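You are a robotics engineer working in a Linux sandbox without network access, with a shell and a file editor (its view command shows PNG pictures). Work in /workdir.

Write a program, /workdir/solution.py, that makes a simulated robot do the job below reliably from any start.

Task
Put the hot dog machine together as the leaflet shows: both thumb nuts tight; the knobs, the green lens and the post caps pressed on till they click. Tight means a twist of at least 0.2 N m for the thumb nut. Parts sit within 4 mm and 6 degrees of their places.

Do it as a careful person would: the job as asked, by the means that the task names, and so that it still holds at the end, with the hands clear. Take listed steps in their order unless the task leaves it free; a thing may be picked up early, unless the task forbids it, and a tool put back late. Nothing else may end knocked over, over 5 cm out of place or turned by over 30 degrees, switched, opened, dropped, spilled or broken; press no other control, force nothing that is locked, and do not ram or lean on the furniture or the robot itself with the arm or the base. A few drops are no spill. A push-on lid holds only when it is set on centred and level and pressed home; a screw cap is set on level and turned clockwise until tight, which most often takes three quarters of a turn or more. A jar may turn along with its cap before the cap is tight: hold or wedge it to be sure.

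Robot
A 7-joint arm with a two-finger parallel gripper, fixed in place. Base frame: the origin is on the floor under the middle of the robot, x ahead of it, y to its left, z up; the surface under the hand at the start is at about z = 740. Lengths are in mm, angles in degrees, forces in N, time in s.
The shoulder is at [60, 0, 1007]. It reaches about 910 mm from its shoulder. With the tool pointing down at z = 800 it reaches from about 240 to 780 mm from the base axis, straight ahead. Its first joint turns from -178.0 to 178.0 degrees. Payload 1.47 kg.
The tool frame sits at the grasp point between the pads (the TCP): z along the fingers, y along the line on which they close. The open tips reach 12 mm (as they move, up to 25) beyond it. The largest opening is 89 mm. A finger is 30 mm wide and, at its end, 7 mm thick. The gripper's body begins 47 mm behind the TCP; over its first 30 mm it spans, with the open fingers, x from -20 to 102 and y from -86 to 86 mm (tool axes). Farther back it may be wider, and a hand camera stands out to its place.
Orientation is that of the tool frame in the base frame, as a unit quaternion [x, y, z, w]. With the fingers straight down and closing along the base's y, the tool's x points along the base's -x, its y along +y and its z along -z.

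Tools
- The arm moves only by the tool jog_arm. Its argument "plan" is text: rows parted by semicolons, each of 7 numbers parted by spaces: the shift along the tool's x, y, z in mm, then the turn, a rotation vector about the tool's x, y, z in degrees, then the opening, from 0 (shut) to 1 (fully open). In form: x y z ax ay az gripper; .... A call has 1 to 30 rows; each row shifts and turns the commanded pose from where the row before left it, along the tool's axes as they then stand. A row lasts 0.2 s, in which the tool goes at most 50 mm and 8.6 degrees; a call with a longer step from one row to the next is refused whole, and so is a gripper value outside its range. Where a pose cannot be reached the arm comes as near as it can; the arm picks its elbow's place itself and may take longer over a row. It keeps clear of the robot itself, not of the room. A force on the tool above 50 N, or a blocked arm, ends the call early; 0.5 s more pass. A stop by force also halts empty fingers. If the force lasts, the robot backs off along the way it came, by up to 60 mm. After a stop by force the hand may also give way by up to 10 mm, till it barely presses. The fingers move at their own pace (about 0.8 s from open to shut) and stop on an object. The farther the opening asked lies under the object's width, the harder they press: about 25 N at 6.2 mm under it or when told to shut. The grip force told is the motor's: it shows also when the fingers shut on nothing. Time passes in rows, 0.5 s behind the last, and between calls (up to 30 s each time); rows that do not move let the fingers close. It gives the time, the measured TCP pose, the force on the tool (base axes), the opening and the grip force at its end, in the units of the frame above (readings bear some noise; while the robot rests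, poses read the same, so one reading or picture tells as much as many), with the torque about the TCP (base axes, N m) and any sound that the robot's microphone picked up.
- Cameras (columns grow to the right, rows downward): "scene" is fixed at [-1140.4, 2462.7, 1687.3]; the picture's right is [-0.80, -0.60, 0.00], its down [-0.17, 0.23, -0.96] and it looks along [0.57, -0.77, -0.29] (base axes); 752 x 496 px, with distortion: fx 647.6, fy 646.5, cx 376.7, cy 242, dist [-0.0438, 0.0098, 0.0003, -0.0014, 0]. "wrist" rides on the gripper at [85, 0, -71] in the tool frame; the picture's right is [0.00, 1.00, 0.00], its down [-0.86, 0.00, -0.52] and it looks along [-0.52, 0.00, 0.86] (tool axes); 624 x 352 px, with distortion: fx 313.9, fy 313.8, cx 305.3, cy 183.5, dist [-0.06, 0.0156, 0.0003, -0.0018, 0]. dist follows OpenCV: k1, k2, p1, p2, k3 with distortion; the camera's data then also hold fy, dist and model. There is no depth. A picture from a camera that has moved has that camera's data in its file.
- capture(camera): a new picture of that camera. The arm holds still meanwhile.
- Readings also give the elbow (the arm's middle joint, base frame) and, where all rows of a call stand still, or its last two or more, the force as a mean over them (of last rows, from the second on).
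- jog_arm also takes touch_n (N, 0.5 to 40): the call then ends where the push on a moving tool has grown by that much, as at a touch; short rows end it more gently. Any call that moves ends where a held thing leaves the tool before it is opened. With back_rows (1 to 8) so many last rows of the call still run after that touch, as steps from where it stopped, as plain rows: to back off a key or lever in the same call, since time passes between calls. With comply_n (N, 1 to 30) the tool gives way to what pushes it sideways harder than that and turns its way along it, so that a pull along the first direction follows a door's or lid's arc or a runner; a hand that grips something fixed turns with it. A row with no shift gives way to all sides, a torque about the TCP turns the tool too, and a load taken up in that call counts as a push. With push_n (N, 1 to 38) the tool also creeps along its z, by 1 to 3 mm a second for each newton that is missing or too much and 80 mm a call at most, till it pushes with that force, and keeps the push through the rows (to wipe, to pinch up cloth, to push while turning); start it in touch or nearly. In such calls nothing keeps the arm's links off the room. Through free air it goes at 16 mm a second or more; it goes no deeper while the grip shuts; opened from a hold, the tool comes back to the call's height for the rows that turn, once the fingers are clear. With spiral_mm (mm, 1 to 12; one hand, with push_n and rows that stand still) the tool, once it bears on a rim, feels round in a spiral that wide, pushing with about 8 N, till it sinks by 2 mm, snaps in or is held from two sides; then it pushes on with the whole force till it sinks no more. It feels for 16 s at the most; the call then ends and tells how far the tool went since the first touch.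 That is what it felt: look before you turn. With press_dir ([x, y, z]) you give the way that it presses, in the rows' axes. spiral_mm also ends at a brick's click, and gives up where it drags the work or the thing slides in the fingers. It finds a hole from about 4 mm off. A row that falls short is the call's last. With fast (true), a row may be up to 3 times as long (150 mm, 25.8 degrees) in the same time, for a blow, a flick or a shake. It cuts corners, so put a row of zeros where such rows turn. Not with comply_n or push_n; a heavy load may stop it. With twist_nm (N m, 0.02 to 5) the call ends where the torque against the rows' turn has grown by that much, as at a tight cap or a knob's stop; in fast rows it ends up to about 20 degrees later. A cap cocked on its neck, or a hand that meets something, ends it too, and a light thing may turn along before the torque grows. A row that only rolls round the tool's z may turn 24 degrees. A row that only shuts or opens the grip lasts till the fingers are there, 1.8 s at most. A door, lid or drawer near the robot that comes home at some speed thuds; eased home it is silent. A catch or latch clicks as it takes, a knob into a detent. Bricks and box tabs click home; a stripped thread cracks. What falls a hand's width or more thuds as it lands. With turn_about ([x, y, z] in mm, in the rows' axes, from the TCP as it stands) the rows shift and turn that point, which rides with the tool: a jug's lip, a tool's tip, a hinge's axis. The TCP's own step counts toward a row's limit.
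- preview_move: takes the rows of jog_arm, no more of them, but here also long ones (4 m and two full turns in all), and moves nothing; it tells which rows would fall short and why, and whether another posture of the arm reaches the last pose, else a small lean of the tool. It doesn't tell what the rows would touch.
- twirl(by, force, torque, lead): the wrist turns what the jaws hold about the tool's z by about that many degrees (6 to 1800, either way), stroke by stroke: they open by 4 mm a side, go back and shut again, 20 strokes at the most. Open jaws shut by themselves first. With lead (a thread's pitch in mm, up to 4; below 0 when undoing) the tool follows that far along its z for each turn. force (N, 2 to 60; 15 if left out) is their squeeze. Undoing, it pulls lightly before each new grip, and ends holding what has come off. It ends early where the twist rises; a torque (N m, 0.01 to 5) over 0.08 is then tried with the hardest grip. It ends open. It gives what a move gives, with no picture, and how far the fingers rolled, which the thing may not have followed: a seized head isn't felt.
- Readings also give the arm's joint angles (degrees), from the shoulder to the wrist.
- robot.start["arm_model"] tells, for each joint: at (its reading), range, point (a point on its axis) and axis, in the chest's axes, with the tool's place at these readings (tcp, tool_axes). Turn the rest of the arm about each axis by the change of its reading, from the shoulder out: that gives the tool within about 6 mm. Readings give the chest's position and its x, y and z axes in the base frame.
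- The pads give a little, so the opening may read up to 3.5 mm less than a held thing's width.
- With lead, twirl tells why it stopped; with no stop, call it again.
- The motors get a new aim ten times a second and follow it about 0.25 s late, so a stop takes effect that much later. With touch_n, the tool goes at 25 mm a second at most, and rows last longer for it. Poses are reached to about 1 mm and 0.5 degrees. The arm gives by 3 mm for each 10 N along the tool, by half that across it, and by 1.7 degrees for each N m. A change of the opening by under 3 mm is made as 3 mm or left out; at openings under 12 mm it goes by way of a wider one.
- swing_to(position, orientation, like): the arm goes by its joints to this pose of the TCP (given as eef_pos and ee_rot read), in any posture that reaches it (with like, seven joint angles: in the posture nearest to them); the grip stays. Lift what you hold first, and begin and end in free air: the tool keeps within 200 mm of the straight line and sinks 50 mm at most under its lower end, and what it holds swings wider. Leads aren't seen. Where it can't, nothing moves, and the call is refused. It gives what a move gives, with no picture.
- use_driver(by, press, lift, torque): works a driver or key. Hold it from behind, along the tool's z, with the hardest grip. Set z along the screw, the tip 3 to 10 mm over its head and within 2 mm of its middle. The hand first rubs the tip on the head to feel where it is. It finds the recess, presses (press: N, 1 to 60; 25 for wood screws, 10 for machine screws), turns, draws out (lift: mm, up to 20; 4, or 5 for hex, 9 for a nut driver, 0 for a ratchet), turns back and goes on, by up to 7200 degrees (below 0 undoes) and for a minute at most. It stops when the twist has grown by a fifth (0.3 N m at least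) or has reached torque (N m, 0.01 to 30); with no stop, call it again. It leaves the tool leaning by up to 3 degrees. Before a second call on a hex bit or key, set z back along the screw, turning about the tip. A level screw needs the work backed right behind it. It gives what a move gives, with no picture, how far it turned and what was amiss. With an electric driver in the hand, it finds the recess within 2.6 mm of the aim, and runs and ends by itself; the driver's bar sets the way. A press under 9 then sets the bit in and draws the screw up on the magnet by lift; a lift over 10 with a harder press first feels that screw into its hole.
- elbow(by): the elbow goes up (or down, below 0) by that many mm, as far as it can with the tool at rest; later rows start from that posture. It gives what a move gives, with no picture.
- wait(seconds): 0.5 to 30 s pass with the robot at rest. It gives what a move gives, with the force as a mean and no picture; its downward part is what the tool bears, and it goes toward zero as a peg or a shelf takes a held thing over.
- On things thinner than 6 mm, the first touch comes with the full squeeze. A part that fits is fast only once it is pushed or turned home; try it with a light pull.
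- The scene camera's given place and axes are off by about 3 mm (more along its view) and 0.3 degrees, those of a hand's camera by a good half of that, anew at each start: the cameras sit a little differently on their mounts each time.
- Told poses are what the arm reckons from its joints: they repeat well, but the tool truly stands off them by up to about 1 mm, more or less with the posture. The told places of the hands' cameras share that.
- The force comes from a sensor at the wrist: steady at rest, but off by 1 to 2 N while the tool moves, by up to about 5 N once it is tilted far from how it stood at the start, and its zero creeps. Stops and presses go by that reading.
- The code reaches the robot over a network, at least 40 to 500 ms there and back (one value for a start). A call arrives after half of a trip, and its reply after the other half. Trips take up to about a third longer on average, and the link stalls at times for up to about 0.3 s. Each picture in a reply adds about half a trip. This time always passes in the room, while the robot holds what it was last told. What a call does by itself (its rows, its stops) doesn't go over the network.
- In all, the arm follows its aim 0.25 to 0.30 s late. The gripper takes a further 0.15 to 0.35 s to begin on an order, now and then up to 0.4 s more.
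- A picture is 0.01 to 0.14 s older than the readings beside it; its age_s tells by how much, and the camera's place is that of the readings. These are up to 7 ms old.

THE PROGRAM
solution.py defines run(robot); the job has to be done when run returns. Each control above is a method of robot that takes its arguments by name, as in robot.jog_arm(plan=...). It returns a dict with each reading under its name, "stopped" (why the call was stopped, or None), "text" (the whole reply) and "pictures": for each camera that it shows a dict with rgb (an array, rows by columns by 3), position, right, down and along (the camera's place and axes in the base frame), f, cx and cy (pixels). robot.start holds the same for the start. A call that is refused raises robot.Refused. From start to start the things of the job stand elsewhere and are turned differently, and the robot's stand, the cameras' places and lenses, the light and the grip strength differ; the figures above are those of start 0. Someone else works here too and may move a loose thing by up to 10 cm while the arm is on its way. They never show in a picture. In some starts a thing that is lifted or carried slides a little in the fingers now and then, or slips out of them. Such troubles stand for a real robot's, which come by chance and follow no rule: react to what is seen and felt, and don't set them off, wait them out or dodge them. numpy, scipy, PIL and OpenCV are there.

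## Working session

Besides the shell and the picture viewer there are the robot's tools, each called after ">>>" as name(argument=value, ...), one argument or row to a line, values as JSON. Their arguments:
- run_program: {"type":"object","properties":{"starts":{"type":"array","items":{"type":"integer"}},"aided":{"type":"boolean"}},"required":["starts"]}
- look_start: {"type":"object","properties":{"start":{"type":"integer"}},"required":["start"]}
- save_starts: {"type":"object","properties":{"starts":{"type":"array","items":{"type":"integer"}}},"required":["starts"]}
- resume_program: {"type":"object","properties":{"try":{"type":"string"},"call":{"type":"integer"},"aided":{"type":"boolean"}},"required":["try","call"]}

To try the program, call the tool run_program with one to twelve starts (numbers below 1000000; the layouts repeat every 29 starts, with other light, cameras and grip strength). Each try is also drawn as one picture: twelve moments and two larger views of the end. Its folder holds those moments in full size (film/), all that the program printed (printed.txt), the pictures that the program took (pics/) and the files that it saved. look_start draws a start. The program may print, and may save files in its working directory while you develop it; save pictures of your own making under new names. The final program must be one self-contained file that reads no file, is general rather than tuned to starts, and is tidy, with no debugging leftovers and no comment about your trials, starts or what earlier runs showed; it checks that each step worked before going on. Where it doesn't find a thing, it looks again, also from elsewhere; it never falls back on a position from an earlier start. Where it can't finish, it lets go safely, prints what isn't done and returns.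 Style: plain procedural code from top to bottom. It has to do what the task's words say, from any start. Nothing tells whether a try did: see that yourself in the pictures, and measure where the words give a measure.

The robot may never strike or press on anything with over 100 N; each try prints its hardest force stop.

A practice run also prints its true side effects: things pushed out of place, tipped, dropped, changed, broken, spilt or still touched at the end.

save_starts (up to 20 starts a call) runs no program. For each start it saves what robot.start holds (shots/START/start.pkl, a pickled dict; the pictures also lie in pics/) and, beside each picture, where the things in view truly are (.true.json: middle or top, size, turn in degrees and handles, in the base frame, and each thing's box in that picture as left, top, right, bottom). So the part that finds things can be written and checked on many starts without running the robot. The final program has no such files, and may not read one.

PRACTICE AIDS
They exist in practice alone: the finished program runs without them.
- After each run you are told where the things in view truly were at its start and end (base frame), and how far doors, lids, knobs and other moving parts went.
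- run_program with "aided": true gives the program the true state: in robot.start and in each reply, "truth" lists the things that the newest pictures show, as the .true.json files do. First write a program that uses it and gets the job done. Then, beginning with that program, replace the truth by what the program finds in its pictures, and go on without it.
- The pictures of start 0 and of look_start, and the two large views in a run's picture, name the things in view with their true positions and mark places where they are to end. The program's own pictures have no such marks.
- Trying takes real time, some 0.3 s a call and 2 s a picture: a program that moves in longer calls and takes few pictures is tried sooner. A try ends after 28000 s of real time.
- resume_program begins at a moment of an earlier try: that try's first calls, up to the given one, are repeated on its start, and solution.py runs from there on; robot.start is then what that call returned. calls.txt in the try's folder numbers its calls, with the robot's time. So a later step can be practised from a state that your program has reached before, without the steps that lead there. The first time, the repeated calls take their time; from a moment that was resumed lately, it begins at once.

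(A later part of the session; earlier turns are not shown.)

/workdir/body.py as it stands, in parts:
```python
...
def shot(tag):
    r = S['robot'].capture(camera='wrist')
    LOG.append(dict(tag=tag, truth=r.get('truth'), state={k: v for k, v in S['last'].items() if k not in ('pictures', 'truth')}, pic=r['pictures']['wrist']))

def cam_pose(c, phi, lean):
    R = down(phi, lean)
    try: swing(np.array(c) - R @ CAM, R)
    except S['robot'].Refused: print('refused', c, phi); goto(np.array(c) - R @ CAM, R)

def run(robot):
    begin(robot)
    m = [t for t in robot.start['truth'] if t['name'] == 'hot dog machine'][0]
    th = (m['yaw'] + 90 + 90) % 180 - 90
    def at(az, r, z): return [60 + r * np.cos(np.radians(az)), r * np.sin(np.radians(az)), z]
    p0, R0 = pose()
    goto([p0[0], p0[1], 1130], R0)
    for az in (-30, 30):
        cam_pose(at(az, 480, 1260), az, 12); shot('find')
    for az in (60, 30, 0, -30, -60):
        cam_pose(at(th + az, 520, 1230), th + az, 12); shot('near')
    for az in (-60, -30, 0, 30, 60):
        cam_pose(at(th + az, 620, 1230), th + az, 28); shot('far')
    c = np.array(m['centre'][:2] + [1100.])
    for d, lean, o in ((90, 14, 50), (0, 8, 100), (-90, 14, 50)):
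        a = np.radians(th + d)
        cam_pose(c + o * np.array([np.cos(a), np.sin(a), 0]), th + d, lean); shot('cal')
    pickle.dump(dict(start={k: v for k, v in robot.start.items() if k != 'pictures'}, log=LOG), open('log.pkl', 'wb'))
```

View /workdir/tmp/a.png

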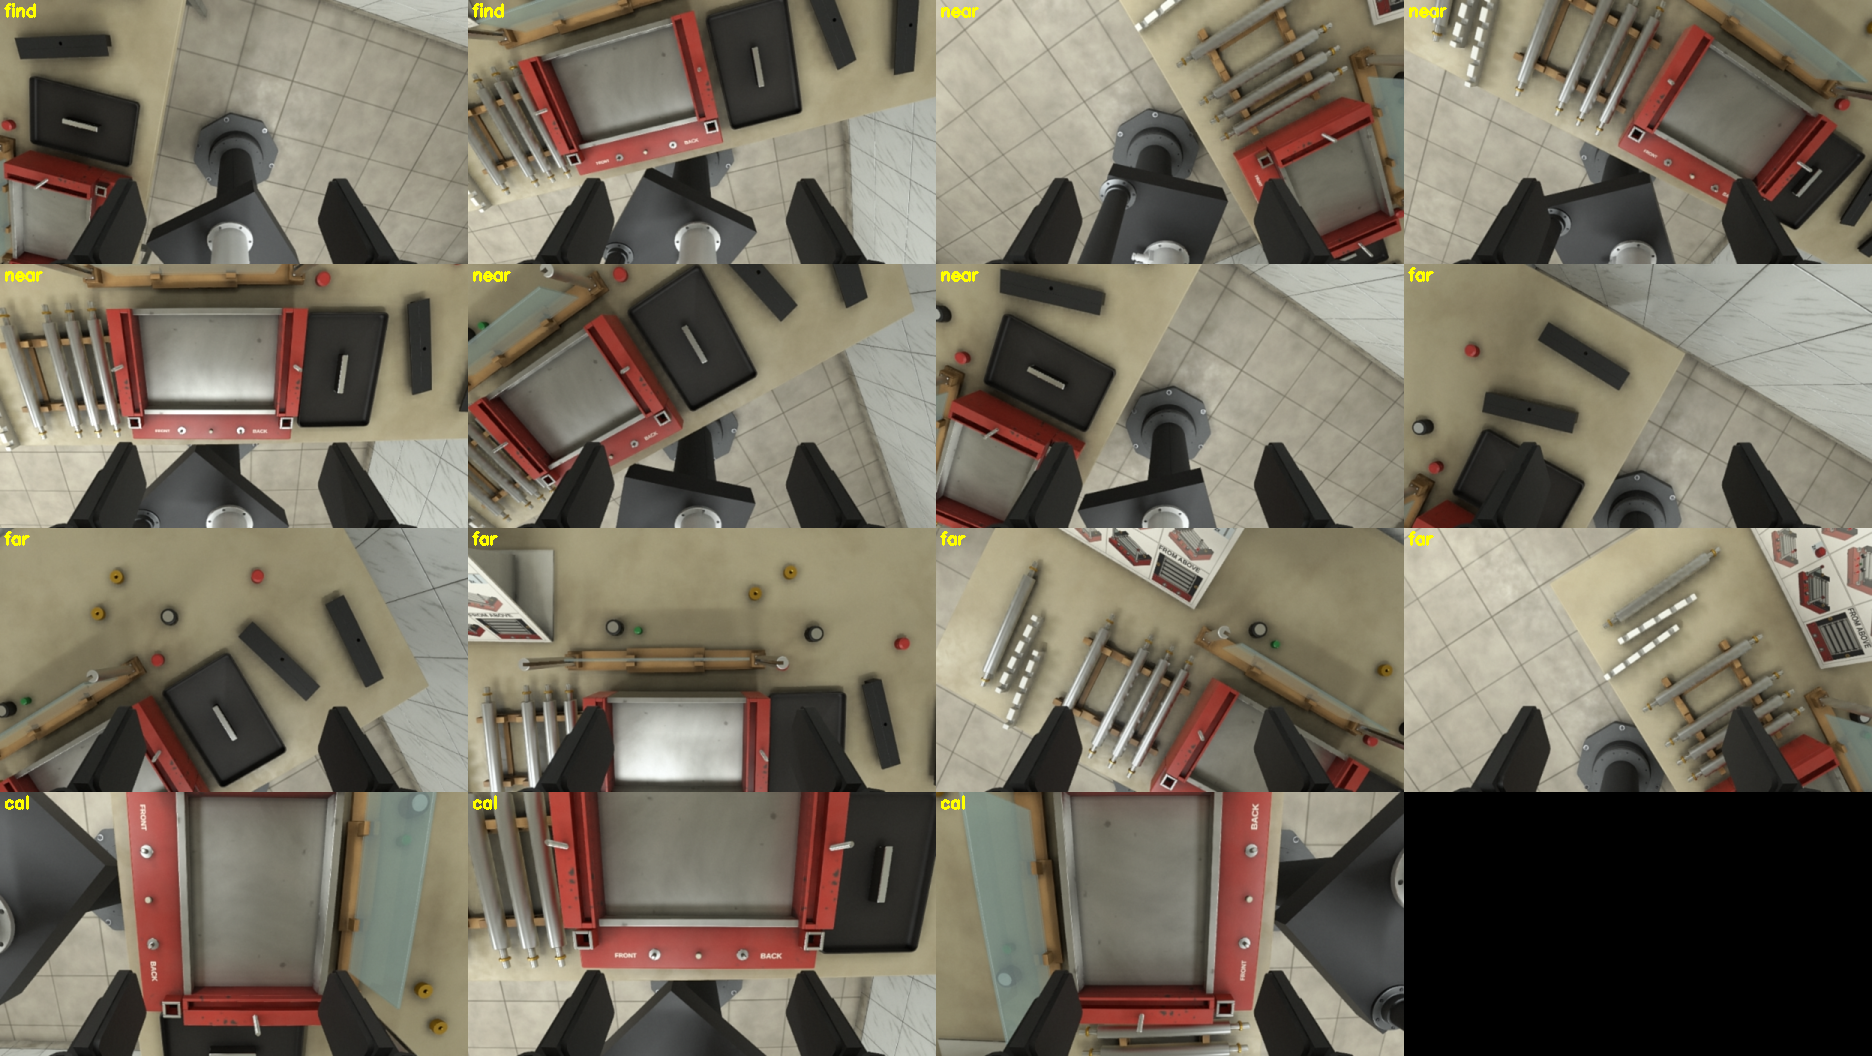

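```bash
cd /workdir
python3 - <<'E'
s=open('body.py').read()
s=s.replace("    for az in (-30, 30):\n        cam_pose(at(az, 480, 1260), az, 12); shot('find')\n","")
s=s.replace("for az in (60, 30, 0, -30, -60):\n        cam_pose(at(th + az, 520, 1230), th + az, 12)","for az in (32, 0, -32):\n        cam_pose(at(th + az, 500, 1230), th + az, 14)")
s=s.replace("for az in (-60, -30, 0, 30, 60):","for az in (-54, -27, 0, 27, 54):")
open('body.py','w').write(s)
E
cat base.py body.py | sed "s/^    print('swing'.*//; s/^    print('goto'.*//" > solution.py
```

```text
(no output)
```

>>> run_program(
  starts=[31,34,38,40,43,48,49,51,52,53,54,57],
  aided=true,
)

```text
start 31: the program ran to its end; ended at 29 s after 23 calls; force stops 0; side effects: none; picture: runs/010_start31/film.png
truly, at the start (base frame, mm): hot dog machine middle [400.0, -52.0, 800.0], turned -94.0 degrees; grease tray middle [388.0, -334.0, 753.0], turned 177.0 degrees; steel roller middle [416.0, 349.0, 764.0], turned 0.0 degrees; steel roller middle [416.0, 307.0, 764.0], turned 0.0 degrees; steel roller middle [416.0, 263.0, 764.0], turned 0.0 degrees; steel roller middle [416.0, 217.0, 764.0], turned 0.0 degrees; steel roller middle [416.0, 173.0, 764.0], turned 0.0 degrees; bearing strip middle [325.0, 419.0, 754.0], turned -86.0 degrees; bearing cover middle [361.0, -482.0, 751.0], turned -105.0 degrees; guard post middle [609.0, 111.0, 823.0], turned 98.0 degrees; bearing strip middle [520.0, 489.0, 754.0], turned 157.0 degrees; bearing cover middle [345.0, -631.0, 751.0], turned 44.0 degrees; guard post middle [664.0, -259.0, 823.0], turned -82.0 degrees; guard pane middle [639.0, -73.0, 804.0], turned -82.0 degrees; thumb nut middle [566.0, -557.0, 747.0], turned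 34.0 degrees; heat knob middle [590.0, -395.0, 750.0], turned 20.0 degrees
truly, at the end (base frame, mm): hot dog machine middle [400.0, -52.0, 800.0], turned -94.0 degrees; grease tray middle [388.0, -334.0, 753.0], turned 177.0 degrees; steel roller middle [416.0, 349.0, 764.0], turned 0.0 degrees; steel roller middle [416.0, 307.0, 764.0], turned 0.0 degrees; steel roller middle [416.0, 263.0, 764.0], turned 0.0 degrees; steel roller middle [416.0, 217.0, 764.0], turned 0.0 degrees; steel roller middle [416.0, 173.0, 764.0], turned 0.0 degrees; bearing strip middle [325.0, 419.0, 754.0], turned -86.0 degrees; bearing cover middle [361.0, -482.0, 751.0], turned -105.0 degrees; guard post middle [609.0, 111.0, 823.0], turned 98.0 degrees; bearing strip middle [520.0, 489.0, 754.0], turned 157.0 degrees; bearing cover middle [345.0, -631.0, 751.0], turned 44.0 degrees; guard post middle [664.0, -259.0, 823.0], turned -82.0 degrees; guard pane middle [639.0, -73.0, 804.0], turned -82.0 degrees; heat knob middle [590.0, -395.0, 750.0], turned 20.0 degrees; post cap middle [689.0, -415.0, 748.0], turned -14.0 degrees

start 34: the program ran to its end; ended at 28 s after 23 calls; force stops 0; side effects: none; picture: runs/010_start34/film.png
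truly, at the start (base frame, mm): hot dog machine middle [345.0, -201.0, 800.0], turned 44.0 degrees; grease tray middle [157.0, -400.0, 753.0], turned -46.0 degrees; steel roller middle [694.0, 42.0, 764.0], turned -58.0 degrees; steel roller middle [659.0, 20.0, 764.0], turned -58.0 degrees; steel roller middle [621.0, -3.0, 764.0], turned -58.0 degrees; steel roller middle [582.0, -28.0, 764.0], turned -58.0 degrees; steel roller middle [545.0, -51.0, 764.0], turned -58.0 degrees; bearing strip middle [785.0, 159.0, 754.0], turned -138.0 degrees; bearing cover middle [33.0, -483.0, 751.0], turned -122.0 degrees; guard post middle [631.0, -225.0, 823.0], turned 45.0 degrees; bearing strip middle [849.0, 6.0, 754.0], turned -129.0 degrees; bearing cover middle [3.0, -692.0, 751.0], turned 35.0 degrees; guard post middle [366.0, -489.0, 823.0], turned -135.0 degrees; guard pane middle [500.0, -359.0, 804.0], turned -135.0 degrees; heat knob middle [351.0, -607.0, 750.0], turned 9.0 degrees; post cap middle [346.0, -699.0, 748.0], turned 119.0 degrees
truly, at the end (base frame, mm): hot dog machine middle [345.0, -201.0, 800.0], turned 44.0 degrees; grease tray middle [157.0, -400.0, 753.0], turned -46.0 degrees; steel roller middle [694.0, 42.0, 764.0], turned -58.0 degrees; steel roller middle [659.0, 20.0, 764.0], turned -58.0 degrees; steel roller middle [621.0, -3.0, 764.0], turned -58.0 degrees; steel roller middle [582.0, -28.0, 764.0], turned -58.0 degrees; steel roller middle [545.0, -51.0, 764.0], turned -58.0 degrees; bearing strip middle [785.0, 159.0, 754.0], turned -138.0 degrees; bearing cover middle [33.0, -483.0, 751.0], turned -122.0 degrees; guard post middle [631.0, -225.0, 823.0], turned 45.0 degrees; bearing strip middle [849.0, 6.0, 754.0],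 turned -129.0 degrees; bearing cover middle [3.0, -692.0, 751.0], turned 35.0 degrees; guard post middle [366.0, -489.0, 823.0], turned -135.0 degrees; guard pane middle [500.0, -359.0, 804.0], turned -135.0 degrees; heat knob middle [351.0, -607.0, 750.0], turned 9.0 degrees; thumb nut middle [251.0, -619.0, 747.0], turned -170.0 degrees

start 38: the program ran to its end; ended at 30 s after 23 calls; force stops 0; side effects: none; picture: runs/010_start38/film.png
truly, at the start (base frame, mm): hot dog machine middle [395.0, -57.0, 800.0], turned -86.0 degrees; grease tray middle [432.0, -336.0, 753.0], turned 0.0 degrees; steel roller middle [435.0, 357.0, 764.0], turned 0.0 degrees; steel roller middle [387.0, 565.0, 752.0], turned -164.0 degrees; steel roller middle [435.0, 271.0, 764.0], turned 0.0 degrees; steel roller middle [435.0, 225.0, 764.0], turned 0.0 degrees; steel roller middle [435.0, 181.0, 764.0], turned 0.0 degrees; bearing strip middle [386.0, 444.0, 754.0], turned -80.0 degrees; bearing cover middle [380.0, -463.0, 751.0], turned -90.0 degrees; guard post middle [600.0, 115.0, 823.0], turned 100.0 degrees; bearing strip middle [649.0, 374.0, 754.0], turned 173.0 degrees; bearing cover middle [314.0, -598.0, 751.0], turned -176.0 degrees; guard post middle [664.0, -253.0, 823.0], turned -80.0 degrees; guard pane middle [634.0, -69.0, 804.0], turned -80.0 degrees; heat knob middle [593.0, -486.0, 750.0], turned 52.0 degrees; thumb nut middle [669.0, -463.0, 747.0], turned -16.0 degrees
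truly, at the end (base frame, mm): hot dog machine middle [395.0, -57.0, 800.0], turned -86.0 degrees; grease tray middle [432.0, -336.0, 753.0], turned 0.0 degrees; steel roller middle [435.0, 357.0, 764.0], turned 0.0 degrees; steel roller middle [387.0, 565.0, 752.0], turned -164.0 degrees; steel roller middle [435.0, 271.0, 764.0], turned 0.0 degrees; steel roller middle [435.0, 225.0, 764.0], turned 0.0 degrees; steel roller middle [435.0, 181.0, 764.0], turned 0.0 degrees; bearing strip middle [386.0, 444.0, 754.0], turned -80.0 degrees; bearing cover middle [380.0, -463.0, 751.0], turned -90.0 degrees; guard post middle [600.0, 115.0, 823.0], turned 100.0 degrees; bearing strip middle [649.0, 374.0, 754.0], turned 173.0 degrees; bearing cover middle [314.0, -598.0, 751.0], turned -176.0 degrees; guard pane middle [634.0, -69.0, 804.0], turned -80.0 degrees; guard rest middle [632.0, -69.0, 753.0], turned -80.0 degrees; roller rest middle [435.0, 270.0, 751.0], turned 0.0 degrees

start 40: the program ran to its end; ended at 35 s after 23 calls; force stops 0; side effects: none; picture: runs/010_start40/film.png
truly, at the start (base frame, mm): hot dog machine middle [343.0, 49.0, 800.0], turned -85.0 degrees; grease tray middle [364.0, -228.0, 753.0], turned -3.0 degrees; steel roller middle [405.0, 477.0, 764.0], turned 3.0 degrees; steel roller middle [407.0, 435.0, 764.0], turned 3.0 degrees; steel roller middle [409.0, 391.0, 764.0], turned 3.0 degrees; steel roller middle [412.0, 345.0, 764.0], turned 3.0 degrees; steel roller middle [414.0, 301.0, 764.0], turned 3.0 degrees; bearing strip middle [378.0, 631.0, 754.0], turned -179.0 degrees; bearing cover middle [346.0, -553.0, 751.0], turned -61.0 degrees; guard post middle [535.0, 223.0, 823.0], turned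 92.0 degrees; bearing strip middle [279.0, 646.0, 754.0], turned -134.0 degrees; bearing cover middle [334.0, -392.0, 751.0], turned -68.0 degrees; guard post middle [550.0, -150.0, 823.0], turned -88.0 degrees; guard pane middle [545.0, 36.0, 804.0], turned -88.0 degrees; thumb nut middle [684.0, -70.0, 747.0], turned 77.0 degrees; heat knob middle [658.0, -11.0, 750.0], turned -149.0 degrees
truly, at the end (base frame, mm): hot dog machine middle [343.0, 49.0, 800.0], turned -85.0 degrees; grease tray middle [364.0, -228.0, 753.0], turned -3.0 degrees; steel roller middle [405.0, 477.0, 764.0], turned 3.0 degrees; steel roller middle [407.0, 435.0, 764.0], turned 3.0 degrees; steel roller middle [409.0, 391.0, 764.0], turned 3.0 degrees; steel roller middle [412.0, 345.0, 764.0], turned 3.0 degrees; steel roller middle [414.0, 301.0, 764.0], turned 3.0 degrees; bearing strip middle [378.0, 631.0, 754.0], turned -179.0 degrees; bearing cover middle [346.0, -553.0, 751.0], turned -61.0 degrees; guard post middle [535.0, 223.0, 823.0], turned 92.0 degrees; bearing strip middle [279.0, 646.0, 754.0], turned -134.0 degrees; bearing cover middle [334.0, -392.0, 751.0], turned -68.0 degrees; guard post middle [550.0, -150.0, 823.0], turned -88.0 degrees; guard pane middle [545.0, 36.0, 804.0], turned -88.0 degrees; thumb nut middle [684.0, -70.0, 747.0], turned 77.0 degrees; heat knob middle [658.0, -11.0, 750.0], turned -149.0 degrees

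start 43: the program ran to its end; ended at 38 s after 23 calls; force stops 0; side effects: none; picture: runs/010_start43/film.png
truly, at the start (base frame, mm): hot dog machine middle [345.0, 104.0, 800.0], turned -95.0 degrees; grease tray middle [349.0, -189.0, 753.0], turned -3.0 degrees; steel roller middle [445.0, 521.0, 764.0], turned -177.0 degrees; steel roller middle [380.0, 479.0, 764.0], turned 0.0 degrees; steel roller middle [380.0, 435.0, 764.0], turned 0.0 degrees; steel roller middle [381.0, 389.0, 764.0], turned 0.0 degrees; steel roller middle [381.0, 345.0, 764.0], turned 0.0 degrees; bearing strip middle [335.0, 575.0, 754.0], turned -90.0 degrees; bearing cover middle [337.0, -326.0, 751.0], turned -84.0 degrees; guard post middle [536.0, 286.0, 823.0], turned 90.0 degrees; bearing strip middle [359.0, 652.0, 754.0], turned 84.0 degrees; bearing cover middle [365.0, -482.0, 751.0], turned -162.0 degrees; guard post middle [537.0, -88.0, 823.0], turned -90.0 degrees; guard pane middle [539.0, 99.0, 804.0], turned -90.0 degrees; thumb nut middle [666.0, -273.0, 747.0], turned 120.0 degrees; heat knob middle [579.0, -217.0, 750.0], turned 44.0 degrees
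truly, at the end (base frame, mm): hot dog machine middle [345.0, 104.0, 800.0], turned -95.0 degrees; grease tray middle [349.0, -189.0, 753.0], turned -3.0 degrees; steel roller middle [445.0, 521.0, 764.0], turned -177.0 degrees; steel roller middle [380.0, 479.0, 764.0], turned 0.0 degrees; steel roller middle [380.0, 435.0, 764.0], turned 0.0 degrees; steel roller middle [381.0, 389.0, 764.0], turned 0.0 degrees; steel roller middle [381.0, 345.0, 764.0], turned 0.0 degrees; bearing strip middle [335.0, 575.0, 754.0], turned -90.0 degrees; bearing cover middle [337.0, -326.0, 751.0], turned -84.0 degrees; guard post middle [536.0, 286.0, 823.0], turned 90.0 degrees; bearing strip middle [359.0, 652.0, 754.0], turned 84.0 degrees; bearing cover middle [365.0, -482.0, 751.0], turned -162.0 degrees; guard post middle [537.0, -88.0, 823.0], turned -90.0 degrees; guard pane middle [539.0, 99.0, 804.0], turned -90.0 degrees; heat knob middle [644.0, 26.0, 750.0], turned -100.0 degrees; lamp lens middle [724.0, 95.0, 747.0], turned 60.0 degrees

start 48: the program ran to its end; ended at 33 s after 23 calls; force stops 0; side effects: none; picture: runs/010_start48/film.png
truly, at the start (base frame, mm): hot dog machine middle [387.0, -37.0, 800.0], turned -92.0 degrees; grease tray middle [432.0, -321.0, 753.0], turned 1.0 degrees; steel roller middle [516.0, 423.0, 752.0], turned -178.0 degrees; steel roller middle [421.0, 352.0, 764.0], turned -14.0 degrees; steel roller middle [410.0, 309.0, 764.0], turned -14.0 degrees; steel roller middle [399.0, 264.0, 764.0], turned -14.0 degrees; steel roller middle [389.0, 221.0, 764.0], turned -14.0 degrees; bearing strip middle [378.0, 555.0, 754.0], turned -108.0 degrees; bearing cover middle [422.0, -462.0, 751.0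], turned 96.0 degrees; guard post middle [618.0, 79.0, 823.0], turned 88.0 degrees; bearing strip middle [452.0, 485.0, 754.0], turned -82.0 degrees; guard post middle [606.0, -294.0, 823.0], turned -92.0 degrees; guard pane middle [614.0, -108.0, 804.0], turned -92.0 degrees; heat knob middle [683.0, -126.0, 750.0], turned 143.0 degrees; post cap middle [771.0, -228.0, 748.0], turned -149.0 degrees; heat knob middle [534.0, -546.0, 750.0], turned -22.0 degrees
truly, at the end (base frame, mm): hot dog machine middle [387.0, -37.0, 800.0], turned -92.0 degrees; grease tray middle [432.0, -321.0, 753.0], turned 1.0 degrees; steel roller middle [516.0, 423.0, 752.0], turned -178.0 degrees; steel roller middle [421.0, 352.0, 764.0], turned -14.0 degrees; steel roller middle [410.0, 309.0, 764.0], turned -14.0 degrees; steel roller middle [399.0, 264.0, 764.0], turned -14.0 degrees; steel roller middle [389.0, 221.0, 764.0], turned -14.0 degrees; bearing strip middle [378.0, 555.0, 754.0], turned -108.0 degrees; bearing cover middle [422.0, -462.0, 751.0], turned 96.0 degrees; guard post middle [618.0, 79.0, 823.0], turned 88.0 degrees; bearing strip middle [452.0, 485.0, 754.0], turned -82.0 degrees; guard post middle [606.0, -294.0, 823.0], turned -92.0 degrees; guard pane middle [614.0, -108.0, 804.0], turned -92.0 degrees; heat knob middle [683.0, -126.0, 750.0], turned 143.0 degrees; heat knob middle [534.0, -546.0, 750.0], turned -22.0 degrees; lamp lens middle [676.0, 17.0, 747.0], turned 154.0 degrees

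start 49: the program ran to its end; ended at 35 s after 23 calls; force stops 0; side effects: none; picture: runs/010_start49/film.png
truly, at the start (base frame, mm): hot dog machine middle [343.0, -37.0, 800.0], turned -89.0 degrees; grease tray middle [357.0, -333.0, 753.0], turned -175.0 degrees; steel roller middle [385.0, 357.0, 764.0], turned 0.0 degrees; steel roller middle [364.0, 535.0, 752.0], turned -171.0 degrees; steel roller middle [385.0, 271.0, 764.0], turned 0.0 degrees; steel roller middle [385.0, 225.0, 764.0], turned 0.0 degrees; steel roller middle [385.0, 181.0, 764.0], turned 0.0 degrees; bearing strip middle [362.0, 435.0, 754.0], turned 86.0 degrees; bearing cover middle [330.0, -463.0, 751.0], turned -90.0 degrees; guard post middle [581.0, 108.0, 823.0], turned 89.0 degrees; bearing strip middle [335.0, 470.0, 754.0], turned -90.0 degrees; bearing cover middle [345.0, -619.0, 751.0], turned -10.0 degrees; guard post middle [572.0, -266.0, 823.0], turned -91.0 degrees; guard pane middle [579.0, -79.0, 804.0], turned -91.0 degrees; thumb nut middle [515.0, -523.0, 747.0], turned -168.0 degrees; heat knob middle [756.0, -424.0, 750.0], turned 42.0 degrees
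truly, at the end (base frame, mm): hot dog machine middle [343.0, -37.0, 800.0], turned -89.0 degrees; grease tray middle [357.0, -333.0, 753.0], turned -175.0 degrees; steel roller middle [385.0, 357.0, 764.0], turned 0.0 degrees; steel roller middle [364.0, 535.0, 752.0], turned -171.0 degrees; steel roller middle [385.0, 271.0, 764.0], turned 0.0 degrees; steel roller middle [385.0, 225.0, 764.0], turned 0.0 degrees; steel roller middle [385.0, 181.0, 764.0], turned 0.0 degrees; bearing strip middle [362.0, 435.0, 754.0], turned 86.0 degrees; bearing cover middle [330.0, -463.0, 751.0], turned -90.0 degrees; guard post middle [581.0, 108.0, 823.0], turned 89.0 degrees; bearing strip middle [335.0, 470.0, 754.0], turned -90.0 degrees; bearing cover middle [345.0, -619.0, 751.0], turned -10.0 degrees; guard post middle [572.0, -266.0, 823.0], turned -91.0 degrees; guard pane middle [579.0, -79.0, 804.0], turned -91.0 degrees; thumb nut middle [515.0, -523.0, 747.0], turned -168.0 degrees; heat knob middle [756.0, -424.0, 750.0], turned 42.0 degrees

start 51: the program ran to its end; ended at 31 s after 23 calls; force stops 0; side effects: none; picture: runs/010_start51/film.png
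truly, at the start (base frame, mm): hot dog machine middle [339.0, 44.0, 800.0], turned -92.0 degrees; grease tray middle [411.0, -229.0, 753.0], turned 2.0 degrees; steel roller middle [319.0, 466.0, 764.0], turned 2.0 degrees; steel roller middle [320.0, 424.0, 764.0], turned 2.0 degrees; steel roller middle [321.0, 380.0, 764.0], turned 2.0 degrees; steel roller middle [323.0, 334.0, 764.0], turned 2.0 degrees; steel roller middle [324.0, 290.0, 764.0], turned 2.0 degrees; bearing strip middle [330.0, 558.0, 754.0], turned -77.0 degrees; bearing cover middle [321.0, -362.0, 751.0], turned -91.0 degrees; guard post middle [544.0, 313.0, 823.0], turned 90.0 degrees; bearing strip middle [344.0, 651.0, 754.0], turned 92.0 degrees; bearing cover middle [576.0, -514.0, 751.0], turned 95.0 degrees; guard post middle [546.0, -61.0, 823.0], turned -90.0 degrees; guard pane middle [548.0, 126.0, 804.0], turned -90.0 degrees; heat knob middle [704.0, -372.0, 750.0], turned -38.0 degrees; post cap middle [432.0, -446.0, 748.0], turned -140.0 degrees
truly, at the end (base frame, mm): hot dog machine middle [339.0, 44.0, 800.0], turned -92.0 degrees; grease tray middle [411.0, -229.0, 753.0], turned 2.0 degrees; steel roller middle [319.0, 466.0, 764.0], turned 2.0 degrees; steel roller middle [320.0, 424.0, 764.0], turned 2.0 degrees; steel roller middle [321.0, 380.0, 764.0], turned 2.0 degrees; steel roller middle [323.0, 334.0, 764.0], turned 2.0 degrees; steel roller middle [324.0, 290.0, 764.0], turned 2.0 degrees; bearing strip middle [330.0, 558.0, 754.0], turned -77.0 degrees; bearing cover middle [321.0, -362.0, 751.0], turned -91.0 degrees; guard post middle [544.0, 313.0, 823.0], turned 90.0 degrees; bearing strip middle [344.0, 651.0, 754.0], turned 92.0 degrees;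 bearing cover middle [576.0, -514.0, 751.0], turned 95.0 degrees; guard post middle [546.0, -61.0, 823.0], turned -90.0 degrees; guard pane middle [548.0, 126.0, 804.0], turned -90.0 degrees; heat knob middle [704.0, -372.0, 750.0], turned -38.0 degrees; heat knob middle [594.0, -186.0, 750.0], turned 71.0 degrees

start 52: the program ran to its end; ended at 31 s after 23 calls; force stops 0; side effects: none; picture: runs/010_start52/film.png
truly, at the start (base frame, mm): hot dog machine middle [375.0, 194.0, 800.0], turned -92.0 degrees; grease tray middle [355.0, -80.0, 753.0], turned 0.0 degrees; steel roller middle [385.0, 612.0, 764.0], turned -1.0 degrees; steel roller middle [385.0, 570.0, 764.0], turned -1.0 degrees; steel roller middle [465.0, 524.0, 763.0], turned -2.0 degrees; steel roller middle [383.0, 480.0, 764.0], turned -1.0 degrees; steel roller middle [382.0, 436.0, 764.0], turned -1.0 degrees; bearing strip middle [382.0, 693.0, 754.0], turned -92.0 degrees; bearing cover middle [706.0, -224.0, 751.0], turned -121.0 degrees; guard post middle [585.0, 330.0, 823.0], turned 85.0 degrees; bearing strip middle [309.0, 766.0, 754.0], turned 117.0 degrees; bearing cover middle [341.0, -352.0, 751.0], turned 64.0 degrees; guard post middle [554.0, -42.0, 823.0], turned -95.0 degrees; guard pane middle [572.0, 144.0, 804.0], turned -95.0 degrees; thumb nut middle [551.0, -214.0, 747.0], turned -68.0 degrees; heat knob middle [679.0, 5.0, 750.0], turned -68.0 degrees
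truly, at the end (base frame, mm): hot dog machine middle [375.0, 194.0, 800.0], turned -92.0 degrees; grease tray middle [355.0, -80.0, 753.0], turned 0.0 degrees; steel roller middle [385.0, 612.0, 764.0], turned -1.0 degrees; steel roller middle [385.0, 570.0, 764.0], turned -1.0 degrees; steel roller middle [465.0, 524.0, 763.0], turned -2.0 degrees; steel roller middle [383.0, 480.0, 764.0], turned -1.0 degrees; steel roller middle [382.0, 436.0, 764.0], turned -1.0 degrees; bearing strip middle [382.0, 693.0, 754.0], turned -92.0 degrees; bearing cover middle [706.0, -224.0, 751.0], turned -121.0 degrees; guard post middle [585.0, 330.0, 823.0], turned 85.0 degrees; bearing strip middle [309.0, 766.0, 754.0], turned 117.0 degrees; bearing cover middle [341.0, -352.0, 751.0], turned 64.0 degrees; guard post middle [554.0, -42.0, 823.0], turned -95.0 degrees; guard pane middle [572.0, 144.0, 804.0], turned -95.0 degrees; heat knob middle [679.0, 5.0, 750.0], turned -68.0 degrees; thumb nut middle [256.0, -233.0, 747.0], turned 102.0 degrees

start 53: the program ran to its end; ended at 38 s after 23 calls; force stops 0; side effects: none; picture: runs/010_start53/film.png
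truly, at the start (base frame, mm): hot dog machine middle [368.0, 196.0, 800.0], turned -95.0 degrees; grease tray middle [340.0, -87.0, 753.0], turned -4.0 degrees; steel roller middle [344.0, 604.0, 764.0], turned 3.0 degrees; steel roller middle [346.0, 562.0, 764.0], turned 3.0 degrees; steel roller middle [348.0, 518.0, 764.0], turned 3.0 degrees; steel roller middle [350.0, 472.0, 764.0], turned 3.0 degrees; steel roller middle [353.0, 428.0, 764.0], turned 3.0 degrees; bearing strip middle [395.0, 765.0, 754.0], turned -94.0 degrees; bearing cover middle [330.0, -213.0, 751.0], turned -90.0 degrees; guard post middle [592.0, 407.0, 823.0], turned 86.0 degrees; bearing strip middle [461.0, 696.0, 754.0], turned -72.0 degrees; bearing cover middle [271.0, -380.0, 751.0], turned -23.0 degrees; guard post middle [564.0, 35.0, 823.0], turned -94.0 degrees; guard pane middle [580.0, 221.0, 804.0], turned -94.0 degrees; thumb nut middle [510.0, -127.0, 747.0], turned -156.0 degrees; heat knob middle [399.0, -407.0, 750.0], turned 11.0 degrees
truly, at the end (base frame, mm): hot dog machine middle [368.0, 196.0, 800.0], turned -95.0 degrees; grease tray middle [340.0, -87.0, 753.0], turned -4.0 degrees; steel roller middle [344.0, 604.0, 764.0], turned 3.0 degrees; steel roller middle [346.0, 562.0, 764.0], turned 3.0 degrees; steel roller middle [348.0, 518.0, 764.0], turned 3.0 degrees; steel roller middle [350.0, 472.0, 764.0], turned 3.0 degrees; steel roller middle [353.0, 428.0, 764.0], turned 3.0 degrees; bearing strip middle [395.0, 765.0, 754.0], turned -94.0 degrees; bearing cover middle [330.0, -213.0, 751.0], turned -90.0 degrees; guard post middle [592.0, 407.0, 823.0], turned 86.0 degrees; bearing strip middle [461.0, 696.0, 754.0], turned -72.0 degrees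; bearing cover middle [271.0, -380.0, 751.0], turned -23.0 degrees; guard post middle [564.0, 35.0, 823.0], turned -94.0 degrees; guard pane middle [580.0, 221.0, 804.0], turned -94.0 degrees; thumb nut middle [510.0, -127.0, 747.0], turned -156.0 degrees; heat knob middle [399.0, -407.0, 750.0], turned 11.0 degrees

start 54: the program ran to its end; ended at 30 s after 23 calls; force stops 0; side effects: none; picture: runs/010_start54/film.png
truly, at the start (base frame, mm): hot dog machine middle [410.0, 44.0, 800.0], turned -88.0 degrees; grease tray middle [444.0, -229.0, 753.0], turned -1.0 degrees; steel roller middle [436.0, 445.0, 764.0], turned -7.0 degrees; steel roller middle [431.0, 404.0, 764.0], turned -7.0 degrees; steel roller middle [425.0, 360.0, 764.0], turned -7.0 degrees; steel roller middle [419.0, 314.0, 764.0], turned -7.0 degrees; steel roller middle [413.0, 271.0, 764.0], turned -7.0 degrees; bearing strip middle [464.0, 527.0, 754.0], turned -89.0 degrees; bearing cover middle [453.0, -374.0, 751.0], turned -83.0 degrees; guard post middle [619.0, 248.0, 823.0], turned 91.0 degrees; bearing strip middle [391.0, 645.0, 754.0], turned -51.0 degrees; guard post middle [626.0, -126.0, 823.0], turned -89.0 degrees; guard pane middle [625.0, 61.0, 804.0], turned -89.0 degrees; heat knob middle [727.0, 38.0, 750.0], turned 123.0 degrees; post cap middle [632.0, -276.0, 748.0], turned -77.0 degrees; thumb nut middle [612.0, -351.0, 747.0], turned 53.0 degrees
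truly, at the end (base frame, mm): hot dog machine middle [410.0, 44.0, 800.0], turned -88.0 degrees; grease tray middle [444.0, -229.0, 753.0], turned -1.0 degrees; steel roller middle [436.0, 445.0, 764.0], turned -7.0 degrees; steel roller middle [431.0, 404.0, 764.0], turned -7.0 degrees; steel roller middle [425.0, 360.0, 764.0], turned -7.0 degrees; steel roller middle [419.0, 314.0, 764.0], turned -7.0 degrees; steel roller middle [413.0, 271.0, 764.0], turned -7.0 degrees; bearing strip middle [464.0, 527.0, 754.0], turned -89.0 degrees; bearing cover middle [453.0, -374.0, 751.0], turned -83.0 degrees; guard post middle [619.0, 248.0, 823.0], turned 91.0 degrees; bearing strip middle [391.0, 645.0, 754.0], turned -51.0 degrees; guard post middle [626.0, -126.0, 823.0], turned -89.0 degrees; guard pane middle [625.0, 61.0, 804.0], turned -89.0 degrees; heat knob middle [727.0, 38.0, 750.0], turned 123.0 degrees; guard rest middle [622.0, 61.0, 753.0], turned -89.0 degrees; roller rest middle [425.0, 359.0, 751.0], turned -7.0 degrees

start 57: the program ran to its end; ended at 34 s after 23 calls; force stops 0; side effects: none; picture: runs/010_start57/film.png
truly, at the start (base frame, mm): hot dog machine middle [346.0, 114.0, 800.0], turned -90.0 degrees; grease tray middle [337.0, -160.0, 753.0], turned 2.0 degrees; steel roller middle [364.0, 503.0, 764.0], turned 2.0 degrees; steel roller middle [365.0, 462.0, 764.0], turned 2.0 degrees; steel roller middle [366.0, 418.0, 764.0], turned 2.0 degrees; steel roller middle [368.0, 372.0, 764.0], turned 2.0 degrees; steel roller middle [369.0, 328.0, 764.0], turned 2.0 degrees; bearing strip middle [373.0, 592.0, 754.0], turned 104.0 degrees; bearing cover middle [379.0, -316.0, 751.0], turned -82.0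 degrees; guard post middle [556.0, 300.0, 823.0], turned 94.0 degrees; bearing strip middle [585.0, 558.0, 754.0], turned 14.0 degrees; guard post middle [583.0, -73.0, 823.0], turned -86.0 degrees; guard pane middle [572.0, 114.0, 804.0], turned -86.0 degrees; thumb nut middle [448.0, -401.0, 747.0], turned -95.0 degrees; heat knob middle [612.0, -239.0, 750.0], turned 122.0 degrees; thumb nut middle [687.0, -235.0, 747.0], turned -170.0 degrees
truly, at the end (base frame, mm): hot dog machine middle [346.0, 114.0, 800.0], turned -90.0 degrees; grease tray middle [337.0, -160.0, 753.0], turned 2.0 degrees; steel roller middle [364.0, 503.0, 764.0], turned 2.0 degrees; steel roller middle [365.0, 462.0, 764.0], turned 2.0 degrees; steel roller middle [366.0, 418.0, 764.0], turned 2.0 degrees; steel roller middle [368.0, 372.0, 764.0], turned 2.0 degrees; steel roller middle [369.0, 328.0, 764.0], turned 2.0 degrees; bearing strip middle [373.0, 592.0, 754.0], turned 104.0 degrees; bearing cover middle [379.0, -316.0, 751.0], turned -82.0 degrees; guard post middle [556.0, 300.0, 823.0], turned 94.0 degrees; bearing strip middle [585.0, 558.0, 754.0], turned 14.0 degrees; guard post middle [583.0, -73.0, 823.0], turned -86.0 degrees; guard pane middle [572.0, 114.0, 804.0], turned -86.0 degrees; heat knob middle [612.0, -239.0, 750.0], turned 122.0 degrees; lamp lens middle [677.0, 125.0, 747.0], turned -131.0 degrees; guard rest middle [569.0, 114.0, 753.0], turned -86.0 degrees
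```

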